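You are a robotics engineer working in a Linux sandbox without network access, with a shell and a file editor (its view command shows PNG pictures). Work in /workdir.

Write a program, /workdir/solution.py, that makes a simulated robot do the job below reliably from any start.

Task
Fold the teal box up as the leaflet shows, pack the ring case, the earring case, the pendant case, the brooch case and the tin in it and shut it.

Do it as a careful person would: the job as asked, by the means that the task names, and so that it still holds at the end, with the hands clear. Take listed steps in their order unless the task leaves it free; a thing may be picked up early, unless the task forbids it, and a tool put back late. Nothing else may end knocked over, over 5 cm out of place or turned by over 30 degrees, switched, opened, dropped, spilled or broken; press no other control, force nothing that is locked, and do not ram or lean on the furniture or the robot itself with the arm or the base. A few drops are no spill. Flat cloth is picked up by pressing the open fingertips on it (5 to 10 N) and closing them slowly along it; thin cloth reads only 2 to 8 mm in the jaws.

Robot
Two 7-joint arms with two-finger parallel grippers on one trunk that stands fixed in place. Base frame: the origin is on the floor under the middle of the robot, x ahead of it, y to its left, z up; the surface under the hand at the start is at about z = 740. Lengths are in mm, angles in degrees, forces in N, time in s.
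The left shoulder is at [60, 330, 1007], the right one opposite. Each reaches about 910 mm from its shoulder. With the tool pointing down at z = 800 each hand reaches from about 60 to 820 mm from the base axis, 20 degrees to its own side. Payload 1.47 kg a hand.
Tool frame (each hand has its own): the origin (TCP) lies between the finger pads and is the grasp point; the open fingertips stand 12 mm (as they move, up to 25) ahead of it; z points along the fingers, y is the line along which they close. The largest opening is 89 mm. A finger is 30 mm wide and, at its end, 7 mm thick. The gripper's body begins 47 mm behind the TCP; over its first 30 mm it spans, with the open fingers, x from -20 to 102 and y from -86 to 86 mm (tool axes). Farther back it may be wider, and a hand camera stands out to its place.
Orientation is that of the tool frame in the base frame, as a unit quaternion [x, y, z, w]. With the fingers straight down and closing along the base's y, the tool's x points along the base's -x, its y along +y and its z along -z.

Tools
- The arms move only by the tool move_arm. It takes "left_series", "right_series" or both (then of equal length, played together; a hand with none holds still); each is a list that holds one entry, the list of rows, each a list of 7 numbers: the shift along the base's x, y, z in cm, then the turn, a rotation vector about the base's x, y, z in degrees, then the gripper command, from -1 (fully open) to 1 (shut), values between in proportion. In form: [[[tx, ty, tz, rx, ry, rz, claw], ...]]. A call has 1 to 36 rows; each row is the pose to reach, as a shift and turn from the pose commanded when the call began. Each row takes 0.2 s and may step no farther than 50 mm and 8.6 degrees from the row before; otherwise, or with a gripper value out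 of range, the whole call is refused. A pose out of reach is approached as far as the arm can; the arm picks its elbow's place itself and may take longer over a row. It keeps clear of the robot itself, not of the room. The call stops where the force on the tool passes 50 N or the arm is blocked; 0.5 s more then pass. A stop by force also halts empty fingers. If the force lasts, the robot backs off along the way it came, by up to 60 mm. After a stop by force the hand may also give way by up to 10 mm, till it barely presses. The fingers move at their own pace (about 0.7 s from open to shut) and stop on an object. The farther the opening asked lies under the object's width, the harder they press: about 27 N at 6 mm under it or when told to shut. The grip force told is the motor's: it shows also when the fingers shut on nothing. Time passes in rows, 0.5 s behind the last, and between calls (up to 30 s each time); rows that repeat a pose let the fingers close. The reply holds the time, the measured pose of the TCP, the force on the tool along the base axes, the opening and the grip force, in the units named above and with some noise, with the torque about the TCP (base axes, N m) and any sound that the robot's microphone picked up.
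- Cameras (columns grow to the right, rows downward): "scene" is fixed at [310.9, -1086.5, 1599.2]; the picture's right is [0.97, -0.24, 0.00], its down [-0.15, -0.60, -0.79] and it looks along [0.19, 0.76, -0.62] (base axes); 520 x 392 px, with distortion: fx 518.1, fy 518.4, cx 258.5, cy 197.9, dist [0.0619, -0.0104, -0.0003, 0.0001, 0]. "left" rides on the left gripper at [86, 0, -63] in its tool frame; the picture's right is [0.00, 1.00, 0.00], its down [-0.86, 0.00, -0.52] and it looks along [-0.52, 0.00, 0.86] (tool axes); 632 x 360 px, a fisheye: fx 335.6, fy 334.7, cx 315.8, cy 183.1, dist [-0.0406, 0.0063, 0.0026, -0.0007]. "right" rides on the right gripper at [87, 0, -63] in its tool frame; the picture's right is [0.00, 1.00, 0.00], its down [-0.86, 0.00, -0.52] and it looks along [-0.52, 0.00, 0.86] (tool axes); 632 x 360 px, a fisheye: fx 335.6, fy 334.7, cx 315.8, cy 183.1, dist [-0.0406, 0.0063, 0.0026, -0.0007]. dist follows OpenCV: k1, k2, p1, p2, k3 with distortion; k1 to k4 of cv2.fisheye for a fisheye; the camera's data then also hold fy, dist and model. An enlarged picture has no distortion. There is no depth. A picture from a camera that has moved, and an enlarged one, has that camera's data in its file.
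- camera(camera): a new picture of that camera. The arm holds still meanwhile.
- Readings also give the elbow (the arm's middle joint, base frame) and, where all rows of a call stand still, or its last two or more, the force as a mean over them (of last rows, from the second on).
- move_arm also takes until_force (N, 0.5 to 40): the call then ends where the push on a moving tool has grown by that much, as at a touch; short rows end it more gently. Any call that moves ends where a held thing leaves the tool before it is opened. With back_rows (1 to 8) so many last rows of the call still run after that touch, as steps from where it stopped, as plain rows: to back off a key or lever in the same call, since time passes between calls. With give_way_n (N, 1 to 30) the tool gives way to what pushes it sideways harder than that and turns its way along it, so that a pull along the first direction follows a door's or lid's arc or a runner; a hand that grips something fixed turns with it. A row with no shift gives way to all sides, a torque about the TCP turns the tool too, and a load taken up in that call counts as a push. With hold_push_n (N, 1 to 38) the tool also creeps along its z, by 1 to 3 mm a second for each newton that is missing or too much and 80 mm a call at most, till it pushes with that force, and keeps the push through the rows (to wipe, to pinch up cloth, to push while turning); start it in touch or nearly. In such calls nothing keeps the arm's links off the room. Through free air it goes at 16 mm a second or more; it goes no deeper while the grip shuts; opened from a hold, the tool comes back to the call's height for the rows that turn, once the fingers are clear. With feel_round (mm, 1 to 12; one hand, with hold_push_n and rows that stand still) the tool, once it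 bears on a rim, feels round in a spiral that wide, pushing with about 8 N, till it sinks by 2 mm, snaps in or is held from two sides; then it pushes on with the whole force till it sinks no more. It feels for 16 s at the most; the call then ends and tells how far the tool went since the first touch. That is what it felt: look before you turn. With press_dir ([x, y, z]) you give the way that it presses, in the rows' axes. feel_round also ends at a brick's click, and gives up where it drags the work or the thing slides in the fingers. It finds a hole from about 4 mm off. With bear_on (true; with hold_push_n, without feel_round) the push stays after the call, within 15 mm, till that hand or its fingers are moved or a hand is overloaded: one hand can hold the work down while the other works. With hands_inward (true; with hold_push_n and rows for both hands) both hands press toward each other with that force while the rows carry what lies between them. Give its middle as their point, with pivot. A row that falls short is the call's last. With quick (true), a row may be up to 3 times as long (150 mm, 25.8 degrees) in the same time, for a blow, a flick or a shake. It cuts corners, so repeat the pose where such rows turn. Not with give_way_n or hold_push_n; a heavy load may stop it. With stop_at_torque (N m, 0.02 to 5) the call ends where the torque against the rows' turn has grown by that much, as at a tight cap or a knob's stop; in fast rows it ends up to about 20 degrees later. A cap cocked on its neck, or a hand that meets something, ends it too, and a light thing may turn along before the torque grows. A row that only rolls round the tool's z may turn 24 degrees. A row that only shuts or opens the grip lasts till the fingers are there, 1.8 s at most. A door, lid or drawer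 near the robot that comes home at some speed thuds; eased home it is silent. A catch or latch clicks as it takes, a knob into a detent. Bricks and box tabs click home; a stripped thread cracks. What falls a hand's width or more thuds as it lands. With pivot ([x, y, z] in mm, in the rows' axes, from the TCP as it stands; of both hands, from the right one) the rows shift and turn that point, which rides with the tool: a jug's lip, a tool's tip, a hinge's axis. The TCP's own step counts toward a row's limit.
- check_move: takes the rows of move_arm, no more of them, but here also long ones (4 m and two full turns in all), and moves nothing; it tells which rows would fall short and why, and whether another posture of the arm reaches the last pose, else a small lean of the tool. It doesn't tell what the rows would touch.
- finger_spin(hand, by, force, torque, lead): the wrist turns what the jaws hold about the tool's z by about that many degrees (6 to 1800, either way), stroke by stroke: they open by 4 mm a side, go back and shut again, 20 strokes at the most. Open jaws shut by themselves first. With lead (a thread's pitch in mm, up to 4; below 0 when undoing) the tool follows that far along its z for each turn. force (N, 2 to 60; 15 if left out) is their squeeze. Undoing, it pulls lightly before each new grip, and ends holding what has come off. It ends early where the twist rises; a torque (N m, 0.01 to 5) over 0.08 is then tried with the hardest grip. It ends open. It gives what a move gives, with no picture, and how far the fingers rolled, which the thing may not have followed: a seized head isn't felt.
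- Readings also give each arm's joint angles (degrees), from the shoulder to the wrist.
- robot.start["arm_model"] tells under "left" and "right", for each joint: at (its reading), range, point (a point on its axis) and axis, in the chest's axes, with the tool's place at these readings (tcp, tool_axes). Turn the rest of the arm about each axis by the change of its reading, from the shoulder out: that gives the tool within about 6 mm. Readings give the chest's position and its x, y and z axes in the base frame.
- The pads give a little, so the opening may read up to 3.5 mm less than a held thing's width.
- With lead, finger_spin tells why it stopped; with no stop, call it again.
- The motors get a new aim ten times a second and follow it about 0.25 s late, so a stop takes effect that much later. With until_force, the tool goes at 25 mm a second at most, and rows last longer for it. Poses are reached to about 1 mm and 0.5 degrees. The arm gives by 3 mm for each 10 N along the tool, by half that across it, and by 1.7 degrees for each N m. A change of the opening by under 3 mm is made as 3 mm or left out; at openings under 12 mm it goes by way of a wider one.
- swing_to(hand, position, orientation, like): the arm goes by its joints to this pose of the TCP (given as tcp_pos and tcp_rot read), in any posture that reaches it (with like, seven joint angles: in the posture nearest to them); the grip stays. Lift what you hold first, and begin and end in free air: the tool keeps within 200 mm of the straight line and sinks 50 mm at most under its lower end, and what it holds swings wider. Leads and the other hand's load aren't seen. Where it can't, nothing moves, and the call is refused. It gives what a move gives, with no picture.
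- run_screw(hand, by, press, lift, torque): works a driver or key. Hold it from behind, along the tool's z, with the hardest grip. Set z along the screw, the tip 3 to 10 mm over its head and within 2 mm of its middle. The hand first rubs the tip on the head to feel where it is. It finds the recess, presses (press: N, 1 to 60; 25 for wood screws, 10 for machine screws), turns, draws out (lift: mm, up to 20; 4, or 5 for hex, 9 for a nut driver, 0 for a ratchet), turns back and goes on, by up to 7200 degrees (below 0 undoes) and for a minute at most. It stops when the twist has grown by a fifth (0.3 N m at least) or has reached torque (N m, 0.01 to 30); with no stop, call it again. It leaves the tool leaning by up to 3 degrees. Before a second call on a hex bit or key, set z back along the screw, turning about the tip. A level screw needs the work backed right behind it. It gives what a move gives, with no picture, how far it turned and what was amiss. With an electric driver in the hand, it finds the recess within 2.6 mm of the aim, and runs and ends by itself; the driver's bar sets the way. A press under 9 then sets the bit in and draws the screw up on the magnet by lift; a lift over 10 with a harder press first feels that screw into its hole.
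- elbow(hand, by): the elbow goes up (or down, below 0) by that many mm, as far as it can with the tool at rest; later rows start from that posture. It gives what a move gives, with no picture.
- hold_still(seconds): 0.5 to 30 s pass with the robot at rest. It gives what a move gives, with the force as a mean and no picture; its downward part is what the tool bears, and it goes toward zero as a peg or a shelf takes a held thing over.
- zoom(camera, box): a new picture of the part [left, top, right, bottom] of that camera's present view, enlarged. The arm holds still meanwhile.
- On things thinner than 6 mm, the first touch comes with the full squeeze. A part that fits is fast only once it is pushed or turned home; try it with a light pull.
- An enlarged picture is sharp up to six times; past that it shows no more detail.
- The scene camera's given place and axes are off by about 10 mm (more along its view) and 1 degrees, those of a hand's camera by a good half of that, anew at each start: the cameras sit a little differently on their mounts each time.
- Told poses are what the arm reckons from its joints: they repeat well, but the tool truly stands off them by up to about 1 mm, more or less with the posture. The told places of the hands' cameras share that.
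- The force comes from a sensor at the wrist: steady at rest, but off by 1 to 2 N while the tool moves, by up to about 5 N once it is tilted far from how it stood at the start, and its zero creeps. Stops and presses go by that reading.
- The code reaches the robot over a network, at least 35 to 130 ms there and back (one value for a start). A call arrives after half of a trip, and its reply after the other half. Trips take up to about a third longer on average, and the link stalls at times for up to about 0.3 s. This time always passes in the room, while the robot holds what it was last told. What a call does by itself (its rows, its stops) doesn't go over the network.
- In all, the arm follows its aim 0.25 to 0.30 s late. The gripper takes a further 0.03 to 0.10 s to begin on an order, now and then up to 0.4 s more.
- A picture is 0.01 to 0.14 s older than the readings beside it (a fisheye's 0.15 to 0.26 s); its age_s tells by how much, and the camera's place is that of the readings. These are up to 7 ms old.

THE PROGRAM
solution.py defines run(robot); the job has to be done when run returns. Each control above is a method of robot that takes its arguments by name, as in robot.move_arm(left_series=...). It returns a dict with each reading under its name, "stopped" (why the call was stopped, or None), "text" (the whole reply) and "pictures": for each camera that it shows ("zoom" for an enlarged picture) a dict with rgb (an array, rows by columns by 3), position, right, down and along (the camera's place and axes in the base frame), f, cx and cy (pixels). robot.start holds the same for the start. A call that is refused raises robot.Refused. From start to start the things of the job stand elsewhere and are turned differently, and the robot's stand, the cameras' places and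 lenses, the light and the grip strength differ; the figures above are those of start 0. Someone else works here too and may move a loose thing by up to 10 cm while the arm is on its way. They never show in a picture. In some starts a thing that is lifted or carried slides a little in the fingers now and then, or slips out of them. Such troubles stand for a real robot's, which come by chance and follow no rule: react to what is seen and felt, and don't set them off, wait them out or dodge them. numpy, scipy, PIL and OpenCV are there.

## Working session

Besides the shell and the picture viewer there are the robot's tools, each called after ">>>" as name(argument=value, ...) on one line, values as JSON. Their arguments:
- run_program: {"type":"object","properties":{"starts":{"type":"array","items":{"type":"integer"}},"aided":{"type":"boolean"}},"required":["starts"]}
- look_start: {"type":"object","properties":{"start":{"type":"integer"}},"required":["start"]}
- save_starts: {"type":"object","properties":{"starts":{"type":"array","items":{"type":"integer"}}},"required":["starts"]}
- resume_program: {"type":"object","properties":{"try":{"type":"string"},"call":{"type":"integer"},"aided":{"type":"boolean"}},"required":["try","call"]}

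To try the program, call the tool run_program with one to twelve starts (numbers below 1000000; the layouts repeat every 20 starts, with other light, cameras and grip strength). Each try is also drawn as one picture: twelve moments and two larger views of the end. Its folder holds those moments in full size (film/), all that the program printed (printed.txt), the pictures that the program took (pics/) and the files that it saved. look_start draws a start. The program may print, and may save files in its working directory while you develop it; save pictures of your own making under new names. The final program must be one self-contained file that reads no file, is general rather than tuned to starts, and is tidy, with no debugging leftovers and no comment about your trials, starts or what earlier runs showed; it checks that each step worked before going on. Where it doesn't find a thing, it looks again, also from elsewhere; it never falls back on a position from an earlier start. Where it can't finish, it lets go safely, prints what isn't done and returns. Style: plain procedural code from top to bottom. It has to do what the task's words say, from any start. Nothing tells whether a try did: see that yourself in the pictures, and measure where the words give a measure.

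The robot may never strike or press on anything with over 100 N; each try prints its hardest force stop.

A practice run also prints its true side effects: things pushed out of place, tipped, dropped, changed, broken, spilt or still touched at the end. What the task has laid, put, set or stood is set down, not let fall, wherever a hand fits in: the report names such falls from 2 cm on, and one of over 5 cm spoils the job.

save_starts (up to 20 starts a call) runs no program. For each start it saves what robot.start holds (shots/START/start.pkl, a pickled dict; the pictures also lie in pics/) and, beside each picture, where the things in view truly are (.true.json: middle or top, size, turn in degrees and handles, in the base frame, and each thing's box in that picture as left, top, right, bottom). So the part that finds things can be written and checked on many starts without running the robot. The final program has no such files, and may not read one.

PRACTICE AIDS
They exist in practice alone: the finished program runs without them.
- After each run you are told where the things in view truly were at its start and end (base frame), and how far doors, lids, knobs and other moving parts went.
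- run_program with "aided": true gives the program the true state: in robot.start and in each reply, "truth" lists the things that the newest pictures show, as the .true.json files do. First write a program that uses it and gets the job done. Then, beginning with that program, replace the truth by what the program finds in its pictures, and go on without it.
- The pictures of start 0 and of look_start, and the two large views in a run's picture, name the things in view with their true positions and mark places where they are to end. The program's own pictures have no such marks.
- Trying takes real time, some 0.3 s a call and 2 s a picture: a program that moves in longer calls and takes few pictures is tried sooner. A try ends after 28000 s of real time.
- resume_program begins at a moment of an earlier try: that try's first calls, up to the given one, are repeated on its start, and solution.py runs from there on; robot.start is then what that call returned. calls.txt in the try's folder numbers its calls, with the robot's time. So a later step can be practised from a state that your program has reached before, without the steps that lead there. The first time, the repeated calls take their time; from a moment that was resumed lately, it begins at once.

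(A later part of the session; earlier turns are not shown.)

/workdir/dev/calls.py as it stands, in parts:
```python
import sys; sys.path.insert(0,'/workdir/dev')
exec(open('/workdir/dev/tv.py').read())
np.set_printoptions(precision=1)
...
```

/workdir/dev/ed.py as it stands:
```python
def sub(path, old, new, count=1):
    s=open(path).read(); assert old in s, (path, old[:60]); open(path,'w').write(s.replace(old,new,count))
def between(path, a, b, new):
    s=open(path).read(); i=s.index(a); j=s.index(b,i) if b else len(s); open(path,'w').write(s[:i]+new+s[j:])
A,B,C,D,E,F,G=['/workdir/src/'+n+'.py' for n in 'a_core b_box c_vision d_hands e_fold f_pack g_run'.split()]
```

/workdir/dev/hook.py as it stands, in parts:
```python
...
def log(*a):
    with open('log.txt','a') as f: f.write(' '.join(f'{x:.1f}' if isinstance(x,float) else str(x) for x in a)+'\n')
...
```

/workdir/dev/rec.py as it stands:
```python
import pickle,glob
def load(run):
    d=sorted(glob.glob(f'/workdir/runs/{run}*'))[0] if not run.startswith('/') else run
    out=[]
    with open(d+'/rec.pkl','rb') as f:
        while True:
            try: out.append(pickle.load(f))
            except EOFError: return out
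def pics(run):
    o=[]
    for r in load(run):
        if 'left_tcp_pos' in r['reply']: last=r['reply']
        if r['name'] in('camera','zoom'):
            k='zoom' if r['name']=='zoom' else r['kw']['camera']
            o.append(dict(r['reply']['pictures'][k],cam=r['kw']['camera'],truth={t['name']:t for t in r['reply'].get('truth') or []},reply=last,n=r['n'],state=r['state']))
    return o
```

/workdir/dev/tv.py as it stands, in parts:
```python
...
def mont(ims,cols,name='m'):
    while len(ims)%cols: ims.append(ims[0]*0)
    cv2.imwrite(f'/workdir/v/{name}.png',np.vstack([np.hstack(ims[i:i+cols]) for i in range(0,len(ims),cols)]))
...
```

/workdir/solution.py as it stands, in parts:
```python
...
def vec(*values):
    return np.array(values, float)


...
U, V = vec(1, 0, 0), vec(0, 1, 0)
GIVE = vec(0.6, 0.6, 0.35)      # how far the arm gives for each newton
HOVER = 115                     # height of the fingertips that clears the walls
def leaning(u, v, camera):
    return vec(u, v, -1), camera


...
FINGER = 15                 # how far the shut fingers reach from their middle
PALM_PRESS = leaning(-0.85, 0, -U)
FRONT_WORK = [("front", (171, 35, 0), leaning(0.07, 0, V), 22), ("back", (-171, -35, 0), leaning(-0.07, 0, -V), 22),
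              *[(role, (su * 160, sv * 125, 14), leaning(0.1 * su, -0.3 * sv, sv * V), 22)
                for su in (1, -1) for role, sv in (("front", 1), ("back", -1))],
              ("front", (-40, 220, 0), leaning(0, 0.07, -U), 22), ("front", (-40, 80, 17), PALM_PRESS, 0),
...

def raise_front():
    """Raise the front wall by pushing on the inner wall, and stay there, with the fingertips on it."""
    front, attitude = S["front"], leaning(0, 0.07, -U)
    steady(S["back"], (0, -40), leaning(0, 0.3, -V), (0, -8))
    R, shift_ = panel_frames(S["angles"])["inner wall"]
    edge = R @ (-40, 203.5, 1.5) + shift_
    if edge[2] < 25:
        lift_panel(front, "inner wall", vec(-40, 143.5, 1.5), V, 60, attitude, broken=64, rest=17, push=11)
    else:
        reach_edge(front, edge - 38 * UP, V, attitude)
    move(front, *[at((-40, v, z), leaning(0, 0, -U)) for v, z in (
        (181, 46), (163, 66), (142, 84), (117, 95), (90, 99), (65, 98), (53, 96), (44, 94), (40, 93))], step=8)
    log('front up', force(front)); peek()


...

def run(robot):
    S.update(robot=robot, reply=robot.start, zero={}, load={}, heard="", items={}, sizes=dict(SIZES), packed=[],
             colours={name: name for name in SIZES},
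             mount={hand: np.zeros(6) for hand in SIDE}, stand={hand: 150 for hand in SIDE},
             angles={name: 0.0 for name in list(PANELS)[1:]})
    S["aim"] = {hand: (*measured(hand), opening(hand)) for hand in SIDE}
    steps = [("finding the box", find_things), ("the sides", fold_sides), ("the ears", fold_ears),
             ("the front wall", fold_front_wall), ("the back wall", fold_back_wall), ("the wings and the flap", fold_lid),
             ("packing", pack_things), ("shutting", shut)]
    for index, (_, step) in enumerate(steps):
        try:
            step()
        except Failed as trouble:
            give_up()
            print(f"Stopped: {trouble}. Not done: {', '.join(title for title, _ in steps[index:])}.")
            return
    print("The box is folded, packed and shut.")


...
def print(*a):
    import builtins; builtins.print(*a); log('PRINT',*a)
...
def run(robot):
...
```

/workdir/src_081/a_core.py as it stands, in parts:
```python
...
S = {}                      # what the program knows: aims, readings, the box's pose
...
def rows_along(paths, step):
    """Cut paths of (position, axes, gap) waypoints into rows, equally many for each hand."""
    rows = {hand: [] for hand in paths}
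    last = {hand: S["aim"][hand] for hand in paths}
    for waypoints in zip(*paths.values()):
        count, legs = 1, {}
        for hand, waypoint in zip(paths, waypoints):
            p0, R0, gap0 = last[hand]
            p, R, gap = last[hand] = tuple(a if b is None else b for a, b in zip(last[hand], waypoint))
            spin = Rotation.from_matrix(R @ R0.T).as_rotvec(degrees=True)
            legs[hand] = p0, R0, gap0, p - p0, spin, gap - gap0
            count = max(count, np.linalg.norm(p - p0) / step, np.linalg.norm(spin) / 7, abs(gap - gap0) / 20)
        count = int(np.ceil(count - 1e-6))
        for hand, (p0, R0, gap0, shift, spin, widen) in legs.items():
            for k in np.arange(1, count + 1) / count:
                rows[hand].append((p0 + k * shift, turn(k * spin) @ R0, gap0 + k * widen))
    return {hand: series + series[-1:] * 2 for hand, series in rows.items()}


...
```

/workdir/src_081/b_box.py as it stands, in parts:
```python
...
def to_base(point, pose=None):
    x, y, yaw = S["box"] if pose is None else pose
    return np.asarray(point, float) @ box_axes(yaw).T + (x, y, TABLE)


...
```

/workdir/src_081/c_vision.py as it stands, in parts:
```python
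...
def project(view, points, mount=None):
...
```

>>> run_program(starts=[101,102,105,112,113,118])

```text
start 101: the program ran to its end; ended at 1401 s after 849 calls; force stops 0; side effects: none; picture: runs/081_start101/film.png
truly, at the start (base frame, mm): teal box middle [452.0, 142.0, 741.0], turned 144.0 degrees; ring case middle [555.0, 439.0, 756.0], turned -121.0 degrees; teal box inside top [451.0, 141.0, 743.0], turned 144.0 degrees; earring case middle [405.0, 417.0, 753.0], turned -133.0 degrees; pendant case middle [384.0, 560.0, 753.0], turned 70.0 degrees; brooch case middle [514.0, -178.0, 754.0], turned 130.0 degrees; tin middle [336.0, -277.0, 752.0], turned 109.0 degrees; teal box left back ear middle [494.0, -22.0, 741.0], turned to 0.0 degrees (shut 90.0, open 0.0); teal box left lid wing middle [419.0, -106.0, 741.0], turned to 0.0 degrees (shut 90.0, open 0.0); teal box left side middle [558.0, 65.0, 741.0], turned to 0.0 degrees (shut 90.0, open 0.0); teal box back wall middle [387.0, 53.0, 741.0], turned to -0.0 degrees (shut 90.0, open 0.0); teal box right front ear middle [411.0, 306.0, 741.0], turned to -0.0 degrees (shut 90.0, open 0.0); leaflet middle [767.0, 1.0, 873.0], turned -105.0 degrees; teal box lid middle [325.0, -32.0, 741.0], turned to -0.0 degrees (shut 90.0, open 0.0); teal box inner wall middle [556.0, 283.0, 741.0], turned to -0.0 degrees (shut 90.0, open 0.0); teal box left front ear middle [621.0, 152.0, 741.0], turned to -0.0 degrees (shut 90.0, open 0.0)
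truly, at the end (base frame, mm): teal box wall top middle [446.0, 251.0, 800.0], turned to 87.9 degrees (shut 90.0, open 0.0); teal box back wall middle [427.0, 91.0, 771.0], turned to 87.9 degrees (shut 90.0, open 0.0); teal box front wall middle [446.0, 255.0, 771.0], turned to 89.5 degrees (shut 90.0, open 0.0); teal box inner wall middle [446.0, 247.0, 771.0], turned to 91.3 degrees (shut 90.0, open 0.0); teal box lid flap middle [445.0, 243.0, 773.0], turned to 87.0 degrees (shut 90.0, open 0.0); teal box lid middle [436.0, 166.0, 798.0], turned to 92.9 degrees (shut 90.0, open 0.0); teal box right lid wing middle [341.0, 181.0, 776.0], turned to 91.2 degrees (shut 90.0, open 0.0); teal box left lid wing middle [532.0, 158.0, 776.0], turned to 91.2 degrees (shut 90.0, open 0.0); teal box right side middle [336.0, 185.0, 771.0], turned to 89.4 degrees (shut 90.0, open 0.0); teal box left side middle [538.0, 161.0, 771.0], turned to 89.4 degrees (shut 90.0, open 0.0); leaflet middle [767.0, 1.0, 873.0], turned -105.0 degrees
truly, parts that move: teal box left back ear turns from 90 (shut) to 0 (open) degrees: 0 at the start, -14.5 to 172 on the way, 89.6 at the end; teal box left lid wing turns from 90 (shut) to 0 (open) degrees: 0 at the start, 0 to 165 on the way, 91.2 at the end; teal box left side turns from 90 (shut) to 0 (open) degrees: 0 at the start, 0 to 141.8 on the way, 89.4 at the end; teal box back wall turns from 90 (shut) to 0 (open) degrees: -0 at the start, -0 to 90.6 on the way, 87.9 at the end; teal box right front ear turns from 90 (shut) to 0 (open) degrees: -0 at the start, -18.8 to 148.7 on the way, 89.6 at the end; teal box lid turns from 90 (shut) to 0 (open) degrees: -0 at the start, -1 to 92.9 on the way, 92.9 at the end; teal box inner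 wall turns from 90 (shut) to 0 (open) degrees: -0 at the start, -0 to 122 on the way, 91.3 at the end; teal box left front ear turns from 90 (shut) to 0 (open) degrees: -0 at the start, -14.5 to 149 on the way, 89.6 at the end
The box is folded, packed and shut.

start 102: the program ran to its end; ended at 1455 s after 875 calls; force stops 0; side effects: none; picture: runs/081_start102/film.png
truly, at the start (base frame, mm): teal box middle [588.0, -73.0, 741.0], turned 157.0 degrees; ring case middle [519.0, 265.0, 756.0], turned 149.0 degrees; teal box inside top [587.0, -75.0, 743.0], turned 157.0 degrees; earring case middle [456.0, 370.0, 753.0], turned -144.0 degrees; pendant case middle [700.0, 304.0, 753.0], turned -63.0 degrees; brooch case middle [563.0, -498.0, 754.0], turned -24.0 degrees; tin middle [672.0, -435.0, 752.0], turned -118.0 degrees; teal box right front ear middle [510.0, 77.0, 741.0], turned to -0.0 degrees (shut 90.0, open 0.0); teal box right side middle [467.0, -22.0, 741.0], turned to 0.0 degrees (shut 90.0, open 0.0); teal box right lid wing middle [391.0, -229.0, 741.0], turned to 0.0 degrees (shut 90.0, open 0.0); teal box right back ear middle [425.0, -121.0, 741.0], turned to 0.0 degrees (shut 90.0, open 0.0); teal box lid middle [503.0, -272.0, 741.0], turned to 0.0 degrees (shut 90.0, open 0.0); teal box back wall middle [544.0, -175.0, 741.0], turned to -0.0 degrees (shut 90.0, open 0.0); teal box front wall middle [631.0, 28.0, 741.0], turned to -0.0 degrees (shut 90.0, open 0.0); teal box wall top middle [644.0, 58.0, 741.0], turned to -0.0 degrees (shut 90.0, open 0.0); teal box inner wall middle [656.0, 87.0, 741.0], turned to -0.0 degrees (shut 90.0, open 0.0)
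truly, at the end (base frame, mm): teal box wall top middle [506.0, 93.0, 800.0], turned to 87.6 degrees (shut 90.0, open 0.0); teal box front wall middle [506.0, 97.0, 771.0], turned to 89.5 degrees (shut 90.0, open 0.0); teal box back wall middle [523.0, -67.0, 771.0], turned to 87.9 degrees (shut 90.0, open 0.0); teal box inner wall middle [507.0, 90.0, 771.0], turned to 91.6 degrees (shut 90.0, open 0.0); teal box lid flap middle [507.0, 85.0, 773.0], turned to 87.0 degrees (shut 90.0, open 0.0); teal box lid middle [515.0, 8.0, 798.0], turned to 92.9 degrees (shut 90.0, open 0.0); teal box right lid wing middle [419.0, 1.0, 776.0], turned to 91.7 degrees (shut 90.0, open 0.0); teal box left lid wing middle [611.0, 21.0, 776.0], turned to 90.9 degrees (shut 90.0, open 0.0); teal box left side middle [616.0, 26.0, 771.0], turned to 89.4 degrees (shut 90.0, open 0.0); teal box right side middle [413.0, 5.0, 771.0], turned to 89.4 degrees (shut 90.0, open 0.0); leaflet middle [874.0, -79.0, 873.0], turned -103.0 degrees
truly, parts that move: teal box right front ear turns from 90 (shut) to 0 (open) degrees: -0 at the start, -15.1 to 147.6 on the way, 89.6 at the end; teal box right side turns from 90 (shut) to 0 (open) degrees: 0 at the start, 0 to 142.1 on the way, 89.4 at the end; teal box right lid wing turns from 90 (shut) to 0 (open) degrees: 0 at the start, 0 to 164.7 on the way, 91.7 at the end; teal box right back ear turns from 90 (shut) to 0 (open) degrees: 0 at the start, -15.1 to 172 on the way, 89.6 at the end; teal box lid turns from 90 (shut) to 0 (open) degrees: 0 at the start, -1.1 to 92.9 on the way, 92.9 at the end; teal box back wall turns from 90 (shut) to 0 (open) degrees: -0 at the start, -0 to 90.7 on the way, 87.9 at the end; teal box front wall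 turns from 90 (shut) to 0 (open) degrees: -0 at the start, -0 to 91.3 on the way, 89.5 at the end; teal box wall top turns from 90 (shut) to 0 (open) degrees: -0 at the start, -0.1 to 89.2 on the way, 87.6 at the end
The box is folded, packed and shut.

start 105: the program ran to its end; ended at 1495 s after 857 calls; force stops 0; side effects: none; picture: runs/081_start105/film.png
truly, at the start (base frame, mm): teal box middle [530.0, -30.0, 741.0], turned 164.0 degrees; ring case middle [580.0, 345.0, 756.0], turned -146.0 degrees; teal box inside top [529.0, -32.0, 743.0], turned 164.0 degrees; earring case middle [472.0, 257.0, 753.0], turned -38.0 degrees; pendant case middle [761.0, 92.0, 753.0], turned 39.0 degrees; brooch case middle [650.0, -489.0, 754.0], turned 76.0 degrees; tin middle [493.0, -461.0, 752.0], turned 140.0 degrees; teal box right front ear middle [435.0, 110.0, 741.0], turned to -0.0 degrees (shut 90.0, open 0.0); teal box inner wall middle [579.0, 138.0, 741.0], turned to -0.0 degrees (shut 90.0, open 0.0); teal box wall top middle [570.0, 107.0, 741.0], turned to -0.0 degrees (shut 90.0, open 0.0); teal box front wall middle [561.0, 76.0, 741.0], turned to -0.0 degrees (shut 90.0, open 0.0); teal box right side middle [404.0, 7.0, 741.0], turned to 0.0 degrees (shut 90.0, open 0.0); teal box right back ear middle [374.0, -97.0, 741.0], turned to 0.0 degrees (shut 90.0, open 0.0); teal box right lid wing middle [353.0, -207.0, 741.0], turned to 0.0 degrees (shut 90.0, open 0.0); teal box back wall middle [499.0, -136.0, 741.0], turned to -0.0 degrees (shut 90.0, open 0.0); teal box lid middle [469.0, -238.0, 741.0], turned to 0.0 degrees (shut 90.0, open 0.0)
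truly, at the end (base frame, mm): teal box wall top middle [491.0, 80.0, 800.0], turned to 88.3 degrees (shut 90.0, open 0.0); teal box back wall middle [520.0, -78.0, 771.0], turned to 87.9 degrees (shut 90.0, open 0.0); teal box front wall middle [490.0, 83.0, 771.0], turned to 89.5 degrees (shut 90.0, open 0.0); teal box inner wall middle [492.0, 76.0, 771.0], turned to 91.0 degrees (shut 90.0, open 0.0); teal box lid flap middle [492.0, 72.0, 773.0], turned to 87.1 degrees (shut 90.0, open 0.0); teal box lid middle [506.0, -4.0, 799.0], turned to 92.7 degrees (shut 90.0, open 0.0); teal box right lid wing middle [411.0, -18.0, 776.0], turned to 92.0 degrees (shut 90.0, open 0.0); teal box left lid wing middle [601.0, 17.0, 776.0], turned to 91.0 degrees (shut 90.0, open 0.0); teal box left side middle [605.0, 21.0, 771.0], turned to 89.4 degrees (shut 90.0, open 0.0); teal box right side middle [405.0, -15.0, 771.0], turned to 89.4 degrees (shut 90.0, open 0.0); leaflet middle [860.0, -188.0, 873.0], turned -86.0 degrees
truly, parts that move: teal box right front ear turns from 90 (shut) to 0 (open) degrees: -0 at the start, -23.2 to 146 on the way, 89.6 at the end; teal box inner wall turns from 90 (shut) to 0 (open) degrees: -0 at the start, -0 to 122.1 on the way, 91 at the end; teal box wall top turns from 90 (shut) to 0 (open) degrees: -0 at the start, -0.1 to 89.6 on the way, 88.3 at the end; teal box front wall turns from 90 (shut) to 0 (open) degrees: -0 at the start, -0 to 90.8 on the way, 89.5 at the end; teal box right side turns from 90 (shut) to 0 (open) degrees: 0 at the start, 0 to 145 on the way, 89.4 at the end; teal box right back ear turns from 90 (shut) to 0 (open) degrees: 0 at the start, -23.1 to 172 on the way, 89.6 at the end; teal box right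 lid wing turns from 90 (shut) to 0 (open) degrees: 0 at the start, 0 to 164.5 on the way, 92 at the end; teal box back wall turns from 90 (shut) to 0 (open) degrees: -0 at the start, -0.1 to 90.7 on the way, 87.9 at the end
The box is folded, packed and shut.

start 112: the program ran to its end; ended at 1378 s after 858 calls; force stops 0; side effects: none; picture: runs/081_start112/film.png
truly, at the start (base frame, mm): teal box middle [579.0, -55.0, 741.0], turned 6.0 degrees; ring case middle [535.0, 372.0, 756.0], turned 177.0 degrees; teal box inside top [579.0, -54.0, 743.0], turned 6.0 degrees; earring case middle [696.0, 507.0, 753.0], turned 13.0 degrees; pendant case middle [427.0, 357.0, 753.0], turned 87.0 degrees; brooch case middle [435.0, -238.0, 754.0], turned -26.0 degrees; tin middle [536.0, -343.0, 752.0], turned -148.0 degrees; teal box left front ear middle [461.0, -176.0, 741.0], turned to -0.0 degrees (shut 90.0, open 0.0); teal box left side middle [449.0, -69.0, 741.0], turned to 0.0 degrees (shut 90.0, open 0.0); teal box front wall middle [591.0, -165.0, 741.0], turned to -0.0 degrees (shut 90.0, open 0.0); teal box wall top middle [594.0, -198.0, 741.0], turned to -0.0 degrees (shut 90.0, open 0.0); teal box left back ear middle [438.0, 38.0, 741.0], turned to 0.0 degrees (shut 90.0, open 0.0); teal box inner wall middle [598.0, -229.0, 741.0], turned to -0.0 degrees (shut 90.0, open 0.0); teal box back wall middle [567.0, 55.0, 741.0], turned to -0.0 degrees (shut 90.0, open 0.0); teal box lid flap middle [545.0, 260.0, 741.0], turned to 0.0 degrees (shut 90.0, open 0.0); teal box left lid wing middle [437.0, 150.0, 741.0], turned to 0.0 degrees (shut 90.0, open 0.0)
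truly, at the end (base frame, mm): teal box wall top middle [519.0, -116.0, 800.0], turned to 88.5 degrees (shut 90.0, open 0.0); teal box back wall middle [548.0, 43.0, 771.0], turned to 87.9 degrees (shut 90.0, open 0.0); teal box front wall middle [519.0, -119.0, 771.0], turned to 89.5 degrees (shut 90.0, open 0.0); teal box inner wall middle [520.0, -112.0, 771.0], turned to 90.8 degrees (shut 90.0, open 0.0); teal box lid flap middle [521.0, -108.0, 773.0], turned to 86.9 degrees (shut 90.0, open 0.0); teal box lid middle [534.0, -32.0, 798.0], turned to 92.9 degrees (shut 90.0, open 0.0); teal box right lid wing middle [629.0, -52.0, 776.0], turned to 91.2 degrees (shut 90.0, open 0.0); teal box right side middle [633.0, -57.0, 771.0], turned to 89.4 degrees (shut 90.0, open 0.0); teal box left side middle [433.0, -20.0, 771.0], turned to 89.4 degrees (shut 90.0, open 0.0); filigree ring middle [500.0, -425.0, 745.0], turned -3.0 degrees; plain band middle [557.0, -440.0, 745.0], turned -162.0 degrees; leaflet middle [883.0, 62.0, 873.0], turned -86.0 degrees; filigree ring middle [615.0, -450.0, 745.0], turned -70.0 degrees; filigree ring middle [673.0, -430.0, 745.0], turned -95.0 degrees; rough signet middle [517.0, -495.0, 745.0], turned 64.0 degrees; filigree ring middle [580.0, -505.0, 745.0], turned -28.0 degrees
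truly, parts that move: teal box left front ear turns from 90 (shut) to 0 (open) degrees: -0 at the start, -17.2 to 146.6 on the way, 89.6 at the end; teal box left side turns from 90 (shut) to 0 (open) degrees: 0 at the start, 0 to 142.8 on the way, 89.4 at the end; teal box front wall turns from 90 (shut) to 0 (open) degrees: -0 at the start, -0 to 91 on the way, 89.5 at the end; teal box wall top turns from 90 (shut) to 0 (open) degrees: -0 at the start, -0.1 to 90 on the way, 88.5 at the end; teal box left back ear turns from 90 (shut) to 0 (open) degrees: 0 at the start, -17.2 to 172 on the way, 89.6 at the end; teal box inner wall turns from 90 (shut) to 0 (open) degrees: -0 at the start, -0 to 122.2 on the way, 90.8 at the end; teal box back wall turns from 90 (shut) to 0 (open) degrees: -0 at the start, -0 to 90.6 on the way, 87.9 at the end; teal box lid flap turns from 90 (shut) to 0 (open) degrees: 0 at the start, -8.3 to 121 on the way, 86.9 at the end
The box is folded, packed and shut.

start 113: the program ran to its end; ended at 1581 s after 951 calls; force stops 0; side effects: none; picture: runs/081_start113/film.png
truly, at the start (base frame, mm): teal box middle [612.0, 1.0, 741.0], turned 158.0 degrees; ring case middle [657.0, 426.0, 756.0], turned 0.0 degrees; teal box inside top [611.0, -1.0, 743.0], turned 158.0 degrees; earring case middle [644.0, 281.0, 753.0], turned -44.0 degrees; pendant case middle [502.0, 246.0, 753.0], turned -34.0 degrees; brooch case middle [772.0, -283.0, 754.0], turned -109.0 degrees; tin middle [482.0, -394.0, 752.0], turned 123.0 degrees; teal box right lid wing middle [419.0, -158.0, 741.0], turned to 0.0 degrees (shut 90.0, open 0.0); teal box lid middle [531.0, -200.0, 741.0], turned to 0.0 degrees (shut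 90.0, open 0.0); teal box lid flap middle [493.0, -293.0, 741.0], turned to 0.0 degrees (shut 90.0, open 0.0); teal box right back ear middle [450.0, -50.0, 741.0], turned to 0.0 degrees (shut 90.0, open 0.0); teal box right front ear middle [531.0, 149.0, 741.0], turned to -0.0 degrees (shut 90.0, open 0.0); teal box back wall middle [570.0, -102.0, 741.0], turned to -0.0 degrees (shut 90.0, open 0.0); teal box right side middle [490.0, 50.0, 741.0], turned to 0.0 degrees (shut 90.0, open 0.0); teal box left lid wing middle [640.0, -248.0, 741.0], turned to 0.0 degrees (shut 90.0, open 0.0); teal box front wall middle [653.0, 104.0, 741.0], turned to -0.0 degrees (shut 90.0, open 0.0)
truly, at the end (base frame, mm): teal box wall top middle [510.0, 112.0, 800.0], turned to 87.3 degrees (shut 90.0, open 0.0); teal box back wall middle [543.0, -46.0, 771.0], turned to 87.9 degrees (shut 90.0, open 0.0); teal box front wall middle [509.0, 115.0, 771.0], turned to 89.5 degrees (shut 90.0, open 0.0); teal box inner wall middle [511.0, 108.0, 771.0], turned to 92.0 degrees (shut 90.0, open 0.0); teal box lid flap middle [512.0, 104.0, 773.0], turned to 87.0 degrees (shut 90.0, open 0.0); teal box lid middle [528.0, 28.0, 798.0], turned to 92.9 degrees (shut 90.0, open 0.0); teal box left side middle [626.0, 56.0, 771.0], turned to 89.4 degrees (shut 90.0, open 0.0); teal box right side middle [427.0, 14.0, 771.0], turned to 89.4 degrees (shut 90.0, open 0.0); leaflet middle [900.0, 29.0, 873.0], turned -99.0 degrees
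truly, parts that move: teal box right lid wing turns from 90 (shut) to 0 (open) degrees: 0 at the start, 0 to 163.8 on the way, 91.3 at the end; teal box lid turns from 90 (shut) to 0 (open) degrees: 0 at the start, -0.9 to 92.9 on the way, 92.9 at the end; teal box lid flap turns from 90 (shut) to 0 (open) degrees: 0 at the start, -8.7 to 118.6 on the way, 87 at the end; teal box right back ear turns from 90 (shut) to 0 (open) degrees: 0 at the start, -23.8 to 172 on the way, 89.6 at the end; teal box right front ear turns from 90 (shut) to 0 (open) degrees: -0 at the start, -23.8 to 147.3 on the way, 89.6 at the end; teal box back wall turns from 90 (shut) to 0 (open) degrees: -0 at the start, -0.2 to 90.6 on the way, 87.9 at the end; teal box right side turns from 90 (shut) to 0 (open) degrees: 0 at the start, 0 to 145.3 on the way, 89.4 at the end; teal box left lid wing turns from 90 (shut) to 0 (open) degrees: 0 at the start, 0 to 166 on the way, 92.4 at the end
The box is folded, packed and shut.

start 118: the program ran to its end; ended at 1464 s after 901 calls; force stops 0; side effects: none; picture: runs/081_start118/film.png
truly, at the start (base frame, mm): teal box middle [563.0, -13.0, 741.0], turned 159.0 degrees; ring case middle [548.0, 330.0, 756.0], turned 9.0 degrees; teal box inside top [563.0, -15.0, 743.0], turned 159.0 degrees; earring case middle [770.0, 236.0, 753.0], turned -135.0 degrees; pendant case middle [702.0, 402.0, 753.0], turned -87.0 degrees; brooch case middle [864.0, -341.0, 754.0], turned 76.0 degrees; tin middle [715.0, -340.0, 752.0], turned -104.0 degrees; teal box right lid wing middle [373.0, -176.0, 741.0], turned to 0.0 degrees (shut 90.0, open 0.0); teal box lid middle [486.0, -215.0, 741.0], turned to -0.0 degrees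 (shut 90.0, open 0.0); teal box right back ear middle [403.0, -67.0, 741.0], turned to 0.0 degrees (shut 90.0, open 0.0); teal box back wall middle [524.0, -117.0, 741.0], turned to -0.0 degrees (shut 90.0, open 0.0); teal box lid flap middle [450.0, -309.0, 741.0], turned to 0.0 degrees (shut 90.0, open 0.0); teal box right side middle [442.0, 34.0, 741.0], turned to 0.0 degrees (shut 90.0, open 0.0); teal box left lid wing middle [596.0, -261.0, 741.0], turned to 0.0 degrees (shut 90.0, open 0.0); teal box right front ear middle [480.0, 134.0, 741.0], turned to -0.0 degrees (shut 90.0, open 0.0); teal box left back ear middle [647.0, -161.0, 741.0], turned to 0.0 degrees (shut 90.0, open 0.0)
truly, at the end (base frame, mm): teal box wall top middle [516.0, 157.0, 800.0], turned to 88.7 degrees (shut 90.0, open 0.0); teal box back wall middle [544.0, -1.0, 771.0], turned to 87.9 degrees (shut 90.0, open 0.0); teal box front wall middle [515.0, 160.0, 771.0], turned to 89.5 degrees (shut 90.0, open 0.0); teal box inner wall middle [517.0, 153.0, 771.0], turned to 90.6 degrees (shut 90.0, open 0.0); teal box lid flap middle [517.0, 149.0, 773.0], turned to 86.9 degrees (shut 90.0, open 0.0); teal box lid middle [531.0, 73.0, 798.0], turned to 92.9 degrees (shut 90.0, open 0.0); teal box right lid wing middle [436.0, 59.0, 776.0], turned to 92.3 degrees (shut 90.0, open 0.0); teal box left side middle [630.0, 98.0, 771.0], turned to 89.4 degrees (shut 90.0, open 0.0); teal box right side middle [430.0, 62.0, 771.0], turned to 89.4 degrees (shut 90.0, open 0.0); leaflet middle [903.0, -36.0, 873.0], turned -86.0 degrees
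truly, parts that move: teal box right lid wing turns from 90 (shut) to 0 (open) degrees: 0 at the start, 0 to 166.4 on the way, 92.3 at the end; teal box lid turns from 90 (shut) to 0 (open) degrees: -0 at the start, -1 to 92.9 on the way, 92.9 at the end; teal box right back ear turns from 90 (shut) to 0 (open) degrees: 0 at the start, -17.2 to 172 on the way, 89.6 at the end; teal box back wall turns from 90 (shut) to 0 (open) degrees: -0 at the start, -0 to 90.6 on the way, 87.9 at the end; teal box lid flap turns from 90 (shut) to 0 (open) degrees: 0 at the start, -8.3 to 119.1 on the way, 86.9 at the end; teal box right side turns from 90 (shut) to 0 (open) degrees: 0 at the start, 0 to 142.8 on the way, 89.4 at the end; teal box left lid wing turns from 90 (shut) to 0 (open) degrees: 0 at the start, 0 to 165.6 on the way, 91.6 at the end; teal box right front ear turns from 90 (shut) to 0 (open) degrees: -0 at the start, -17.2 to 147.7 on the way, 89.6 at the end
The box is folded, packed and shut.
```

```bash
cd /workdir; cp -r src src_081; cat > /tmp/a.py <<'E'
exec(open('/workdir/dev/tv.py').read())
import re
ims=[]
for d in sorted(glob.glob('/workdir/runs/078_start*')+glob.glob('/workdir/runs/079_start*')+glob.glob('/workdir/runs/081_start*')):
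    L=open(d+'/log.txt').read(); m=re.search(r'MARK shut +call (\d+)',L)
    if not m: continue
    n=int(m[1]); P=[p for p in pics(d) if p['n']<=n]
    P=P[-2:]; best=None
    for p in P:
        S.update(p['state']); v=dict(p,hand=p['cam'],axes=np.column_stack([p[k] for k in("right","down","along")]))
        g=np.stack(np.meshgrid(np.arange(-130,130,1.),np.arange(-110,110,1.),30.,indexing='xy'),-1)[:,:,0]
        px=project(v,to_base(g)).astype(np.float32); im=cv2.remap(np.ascontiguousarray(p['rgb'][:,:,::-1]),px[...,0],px[...,1],1)
        dd=np.linalg.norm(p['position'][:2]-S['box'][:2])
        if best is None or dd<best[0]: best=dd,im
    im=np.clip(best[1]*1.5,0,255).astype(np.uint8); cv2.putText(im,d[-3:],(3,15),0,.5,(255,255,255),1); ims.append(im)
mont(ims,5)
E
python3 /tmp/a.py; grep -n 'log(\|peek(' src/*.py | grep -v np.log | cut -c1-60 | wc -l
```

```text
26
```

View /workdir/v/m.png

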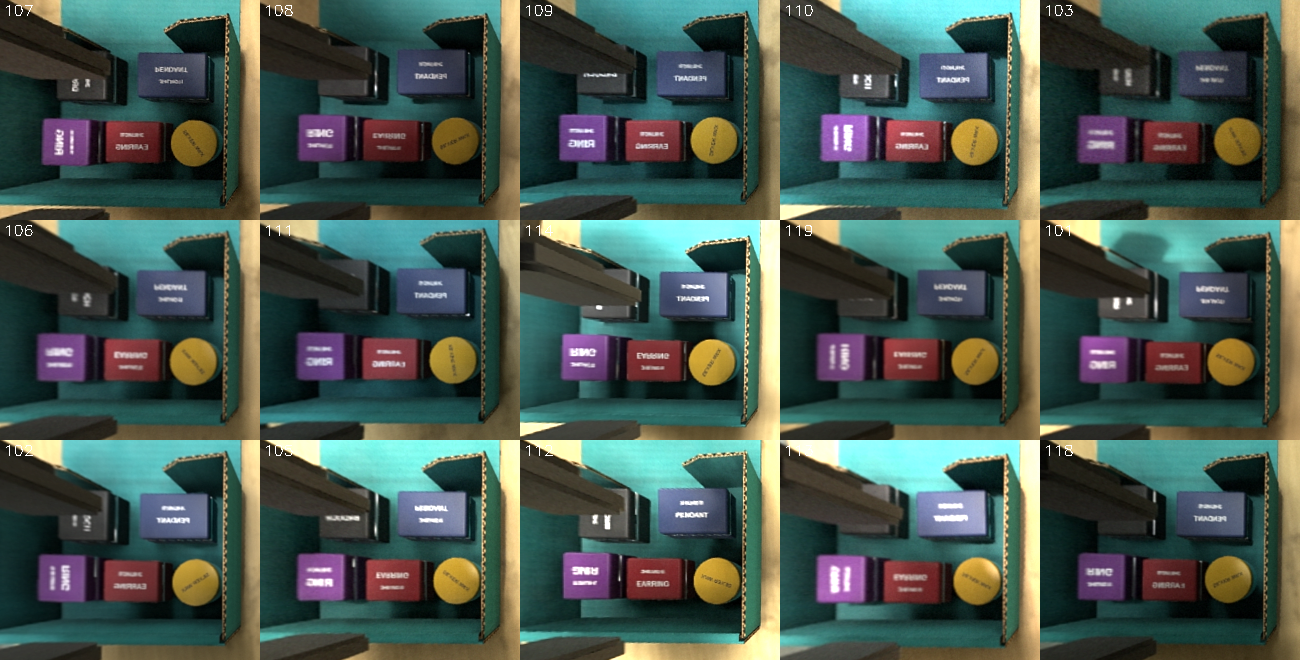

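```bash
cd /workdir; for d in runs/066_start55 runs/07[789]_start* runs/081_start*; do awk -v d=${d#runs/} '/MARK pack /{n=$3} /MARK shut/{n=""} n&&/left the tool/{printf "%s %s SLIP call %s; ",d,n,$2; f=1} f&&/item/{print $0; f=0}' $d/log.txt | cut -c1-170; done; echo; for d in runs/07[89]_start* runs/081_start*; do echo -n "${d#runs/}: "; awk '/MARK pack /{if(n)printf "%s:%d/%d ",n,g,s; n=$3;g=0;s=0} /gripped/{g++} /item.* [2-9]\.[0-9] \[/{s++} /MARK shut/{printf "%s:%d/%d ",n,g,s;n=""}END{print ""}' $d/log.txt; done; grep -h -B1 -A1 'MARK drag' runs/08*/log.txt | head
```

```text
066_start55 ring SLIP call 645;     item ring case 4.2 [466.  198.8 -26.8] ((46, 46, 32), 'ring case')
078_start107 ring SLIP call 647;     item ring case 5.0 [379.   99.1   6.7] ((46, 46, 32), 'ring case')
078_start108 ring SLIP call 686;     item ring case 5.2 [540.6 326.  -82.6] ((46, 46, 32), 'ring case')
078_start109 ring SLIP call 643;     item ring case 4.3 [344.6 397.4 -75.8] ((46, 46, 32), 'ring case')

078_start107: ring:1/2 earring:1/0 pendant:1/0 brooch:1/0 tin:1/0 
078_start108: ring:2/1 earring:1/0 pendant:1/0 brooch:1/0 tin:2/1 
078_start109: ring:2/1 earring:2/0 pendant:1/0 brooch:1/0 tin:1/0 
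078_start110: ring:1/1 earring:1/0 pendant:1/0 brooch:1/0 tin:1/0 
079_start100: 
079_start103: ring:1/0 earring:1/0 pendant:1/0 brooch:1/0 tin:1/0 
079_start106: ring:1/0 earring:1/0 pendant:1/0 brooch:1/0 tin:1/0 
079_start111: ring:1/0 earring:1/0 pendant:1/0 brooch:1/0 tin:1/0 
079_start114: ring:1/0 earring:1/0 pendant:2/0 brooch:1/0 tin:1/0 
079_start119: ring:1/0 earring:1/0 pendant:1/0 brooch:1/0 tin:1/0 
081_start101: ring:1/0 earring:1/0 pendant:1/0 brooch:1/0 tin:1/0 
081_start102: ring:1/0 earring:1/0 pendant:1/0 brooch:1/0 tin:1/0 
081_start105: ring:1/0 earring:1/0 pendant:2/0 brooch:1/0 tin:1/0 
081_start112: ring:1/0 earring:1/0 pendant:1/0 brooch:1/0 tin:1/0 
081_start113: ring:1/0 earring:1/0 pendant:1/0 brooch:2/0 tin:1/0 
081_start118: ring:1/0 earring:2/0 pendant:1/0 brooch:2/1 tin:1/0 
```

```bash
cd /workdir; dev/S 078_start108 'MARK pack tin' 'MARK shut' 130; dev/S 081_start118 'MARK pack brooch' 'MARK pack tin' 130; grep -n 'log(\|peek(' src/*.py | grep -v np.log | cut -c1-150
```

```text
MARK pack tin call 780 t 1328.9 [-9, 8, 2, 116, 0, 56, 46] [17, 24, 38, 101, -17, 60, -14]
 grasp tin right cost 2.3 fingers [ 0. 0. -100.] camera 58.9 47
 item tin 1.0 [ 560. -358.8 -31.1] ((47, 47, 24), 'tin')
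 grasp tin right cost 1.6 fingers [ 0. 0. -100.] camera 58.9 47
 gripped 38.7 [ 0.1 -0.1 0.4]
 item tin 5.8 [ 632. -309.4 -15.6] ((47, 47, 24), 'tin')
 grasp tin right cost 3.3 fingers [ 0. -0. -100.] camera -45.6 47
 item tin 1.0 [ 631.4 -309.4 -15.6] ((47, 47, 24), 'tin')
 grasp tin right cost 1.2 fingers [ 0. -0. -100.] camera -45.6 47
 gripped 46.7 [-0.5 -0. -0.1]
 slot tin [63. 29. 3.] room 4.3
 slot tin [63. 29. 3.] room 4.3
 set tin [63.3 29.3 14.1] [0.4 0.2 0.2] 46.7 [0.4 0.1 3.1]
 item tin 1.2 [548.5 129.9 -15.8] ((47, 47, 24), 'tin')
MARK shut call 832 t 1418.2 [0, 9, -7, 115, 1, 56, 45] [25, -24, -9, 149, -4, 55, 104]
MARK pack brooch case call 774 t 1235.3 [11, 27, 21, 94, -11, 61, -44] [9, 16, -5, 106, 2, 58, 62]
 grasp brooch case right cost 41.4 fingers [ 64.9 -16.4 -74.3] camera -14.2 50
 item brooch case 0.9 [ 863.4 -342.6 -104.2] ((50, 50, 28), 'brooch case')
 grasp brooch case right cost 39.4 fingers [ 64.9 -16.4 -74.3] camera -14.2 50
 gripped 49.1 [ 0.1 0. -0. ]
 call 785 t 1262.4 stopped in row 18 (right hand): the force on the tool change []
 set brooch case [ -6.9 -464.2 14.6] [ 0.3 -0.2 -0.4] 49.1 [-0.2 0.1 1.8]
 item brooch case 1.0 [ 604.3 -377. -14.2] ((50, 50, 28), 'brooch case')
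 grasp brooch case right cost 2.2 fingers [ 0. -0. -100.] camera -14.2 50
 item brooch case 1.0 [ 604.6 -377.4 -13. ] ((50, 50, 28), 'brooch case')
 grasp brooch case right cost 0.3 fingers [ 0. -0. -100.] camera -13.0 50
 gripped 49.1 [0.1 0.1 0.3]
 slot brooch case [-48. -38. 3.] room 9.2
 slot brooch case [-48. -38. 3.] room 9.2
 call 801 t 1292.4 stopped in row 18 (right hand): the force on the tool change []
 set brooch case [-47.8 -38.1 17.9] [ 0.1 -0.2 0. ] 49.1 [-0.2 -0.8 2. ]
 item brooch case 0 None ((50, 50, 28), 'brooch case')
 item brooch case 3.5 [491.3 29.3 95.8] ((50, 50, 28), 'brooch case')
MARK pack tin call 828 t 1329.8 [8, -10, 1, 110, 0, 81, 99] [7, -10, 2, 110, 0, 81, 99]
src/c_vision.py:5:WOOD_HUE = 0.17 - 0.38j                 # a hue is log(red / green) + 1j * log(blue / green)
src/c_vision.py:293:        log('    item', name, round(score, 2), pose, way)
src/c_vision.py:323:    log('    share', round(share, 2))
src/e_fold.py:58:    log('  carry', last, force(hand) @ ray(out, last), -force(hand) @ ray(out, last + 90), tip(hand))
src/e_fold.py:106:        log('  over', angle, bearing((offset @ out, offset[2])) % 360 - 2, force(hand))
src/e_fold.py:153:    log('  ear', force(hand))
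src/e_fold.py:180:    log('front up', force(front)); peek()
src/e_fold.py:193:        log('roll', inner, z, tip(front), opening(front), force(front)); peek()
src/e_fold.py:199:        log('sink', tip(front), opening(front), force(front))
src/e_fold.py:220:                log('press', tip(front), opening(front), force(front)); peek()
src/e_fold.py:228:        log('home', tip(front), opening(front), force(front)); peek()
src/e_fold.py:247:        log('unrolled', tip(front), force(front)); peek()
src/e_fold.py:272:            log('  tuck', tip(hand), force(hand))
src/e_fold.py:302:    log('pinched', tip(hand), opening(hand), force(hand)); peek()
src/e_fold.py:318:        log('  pull', angle, radius, -force(hand) @ ray(-V, angle), -force(hand) @ ray(-V, angle + 90), opening(hand))
src/e_fold.py:322:    peek()
src/f_pack.py:72:    log('  grasp', name, hand, 'cost', cost, 'fingers', grasp[1][:, 2] * 100, 'camera', bearing(grasp[1][:, 0]), grasp[2])
src/f_pack.py:113:        log('  gripped', opening(hand), force(hand))
src/f_pack.py:142:    log('  set', name, tip(hand), off, opening(hand), force(hand))
src/f_pack.py:182:    log('  slot', name, to_box(place), 'room', room)
src/f_pack.py:280:                log('  lift', angle, length, push, -force(hand) @ ray(-V, angle + 90)); peek()
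src/f_pack.py:316:    log('  over', force(back)); peek()
src/f_pack.py:318:    log('  flap', force(front), force(back)); peek()
src/f_pack.py:321:        log('  tuck', force(front), force(back)); peek()
src/f_pack.py:325:        log('  down', force(back)); peek()
src/f_pack.py:335:    log('  pressed', tip(front), force(front)); peek()
```

```bash
cd /workdir; python3 - <<'E'
exec(open('dev/ed.py').read())
sub(E,'''PALM_PRESS = leaning(-0.85, 0, -U)
''','''PALM_PRESS = leaning(-0.85, 0, -U)

# Where the hands work at the walls and at the lid: hand, fingertips' place, attitude, and the room needed round it.
''')
sub(E,'''def raise_front():
    """Raise''','''def raise_front():
    """Raise''')
sub(D,'''GIVE = vec(0.6, 0.6, 0.35)      # how far the arm gives for each newton''','''GIVE = vec(0.6, 0.6, 0.35)      # how far the arm gives for each newton''')
sub(G,'''def run(robot):
''','''def run(robot):
    """Do the steps in the leaflet's order; stop safely at the first that cannot be done."""
''')
E
cat > dev/F <<'E'
#!/usr/bin/env python3
import glob,re
parts=[]
for f in sorted(glob.glob('/workdir/src/*.py')):
    parts.append(''.join(l for l in open(f) if not re.match(r'\s*(log|peek)\(',l)).strip('\n'))
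s='\n\n\n'.join(parts)+'\n'
open('/workdir/solution.py','w').write(s); compile(s,'solution.py','exec')
import ast,builtins
t=ast.parse(s); names={n.id for n in ast.walk(t) if isinstance(n,ast.Name) and isinstance(n.ctx,ast.Load)}
defs={n.name for n in ast.walk(t) if isinstance(n,(ast.FunctionDef,ast.ClassDef))}|{n.id for n in ast.walk(t) if isinstance(n,ast.Name) and isinstance(n.ctx,ast.Store)}|{a.arg for a in ast.walk(t) if isinstance(a,ast.arg)}|{a.asname or a.name for a in ast.walk(t) if isinstance(a,ast.alias)}|{h.name for h in ast.walk(t) if isinstance(h,ast.ExceptHandler)}
print('undefined',names-defs-set(dir(builtins)),'unused',defs-names-{'run',None,'_'},len(s.splitlines()),'lines, longest',max(map(len,s.splitlines())))
E
chmod +x dev/F; dev/F; grep -n -i -e 'log(' -e peek -e 'open(' -e truth -e 'start[0-9]' -e debug -e TODO solution.py; grep -n '#' solution.py | grep -v -- '-----' | cut -c1-170
```

```text
undefined set() unused set() 1612 lines, longest 133
271:WOOD_HUE = 0.17 - 0.38j                 # a hue is log(red / green) + 1j * log(blue / green)
296:    hue = np.log(r / g) + 1j * np.log(b / g)
17:CELL = 4.0                  # size of a cell in maps of the table
20:REACH = (250.0, 685.0)      # span of wrist distances from the shoulder that work well
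22:S = {}                      # what the program knows: aims, readings, the box's pose
141:    for hand in S["load"].keys() - moved:       # a stop takes the load off a hand that holds the box down
198:WALL = 58.0                 # height of the walls, between creases
199:LID_HINGE = -139.6          # v of the creases behind the floor, with the blank flat
207:# name: (the panel it hangs on, way from its crease to its free edge, outline starting on the crease)
269:TIP_FROM_CAMERA = vec(0, 18.2, 112)     # the end of the shut fingers, in a hand camera's axes
271:WOOD_HUE = 0.17 - 0.38j                 # a hue is log(red / green) + 1j * log(blue / green)
273:        "pendant case": -0.28 + 0.68j, "brooch case": -0.15 + 0.33j, "tin": -0.42j}     # less the wood's
276:TIN_LID = 8                             # below its yellow lid the tin mirrors the table
616:# An attitude is the way that the fingers point and the side that the camera is on, both in the box frame.
619:GIVE = vec(0.6, 0.6, 0.35)      # how far the arm gives for each newton
620:HOVER = 115                     # height of the fingertips that clears the walls
801:FINGER = 15                 # how far the shut fingers reach from their middle
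804:# Where the hands work at the walls and at the lid: hand, fingertips' place, attitude, and the room needed round it.
816:# The inner fingertip's v and z, the opening and the hand's lean, which keeps that finger from curling under load.
950:    if wall == "front":     # the sweep has pulled the side outward: set it upright again
1034:        for step in ROLL[:1:-1]:    # back the way it came, or the inner wall would wedge against the finger
1152:# A grasp is the hand, its axes, the width between the jaws and the fingertips' place from the thing's foot.
1155:         "brooch case": (-48, -38, 0), "tin": (63, 26, 1)}      # u, v, and which of these the jaws close along
1157:BITE = 13                   # how far below a thing's top the fingertips reach
1442:    else:       # the lid is creased already, so push close to the back wall
```

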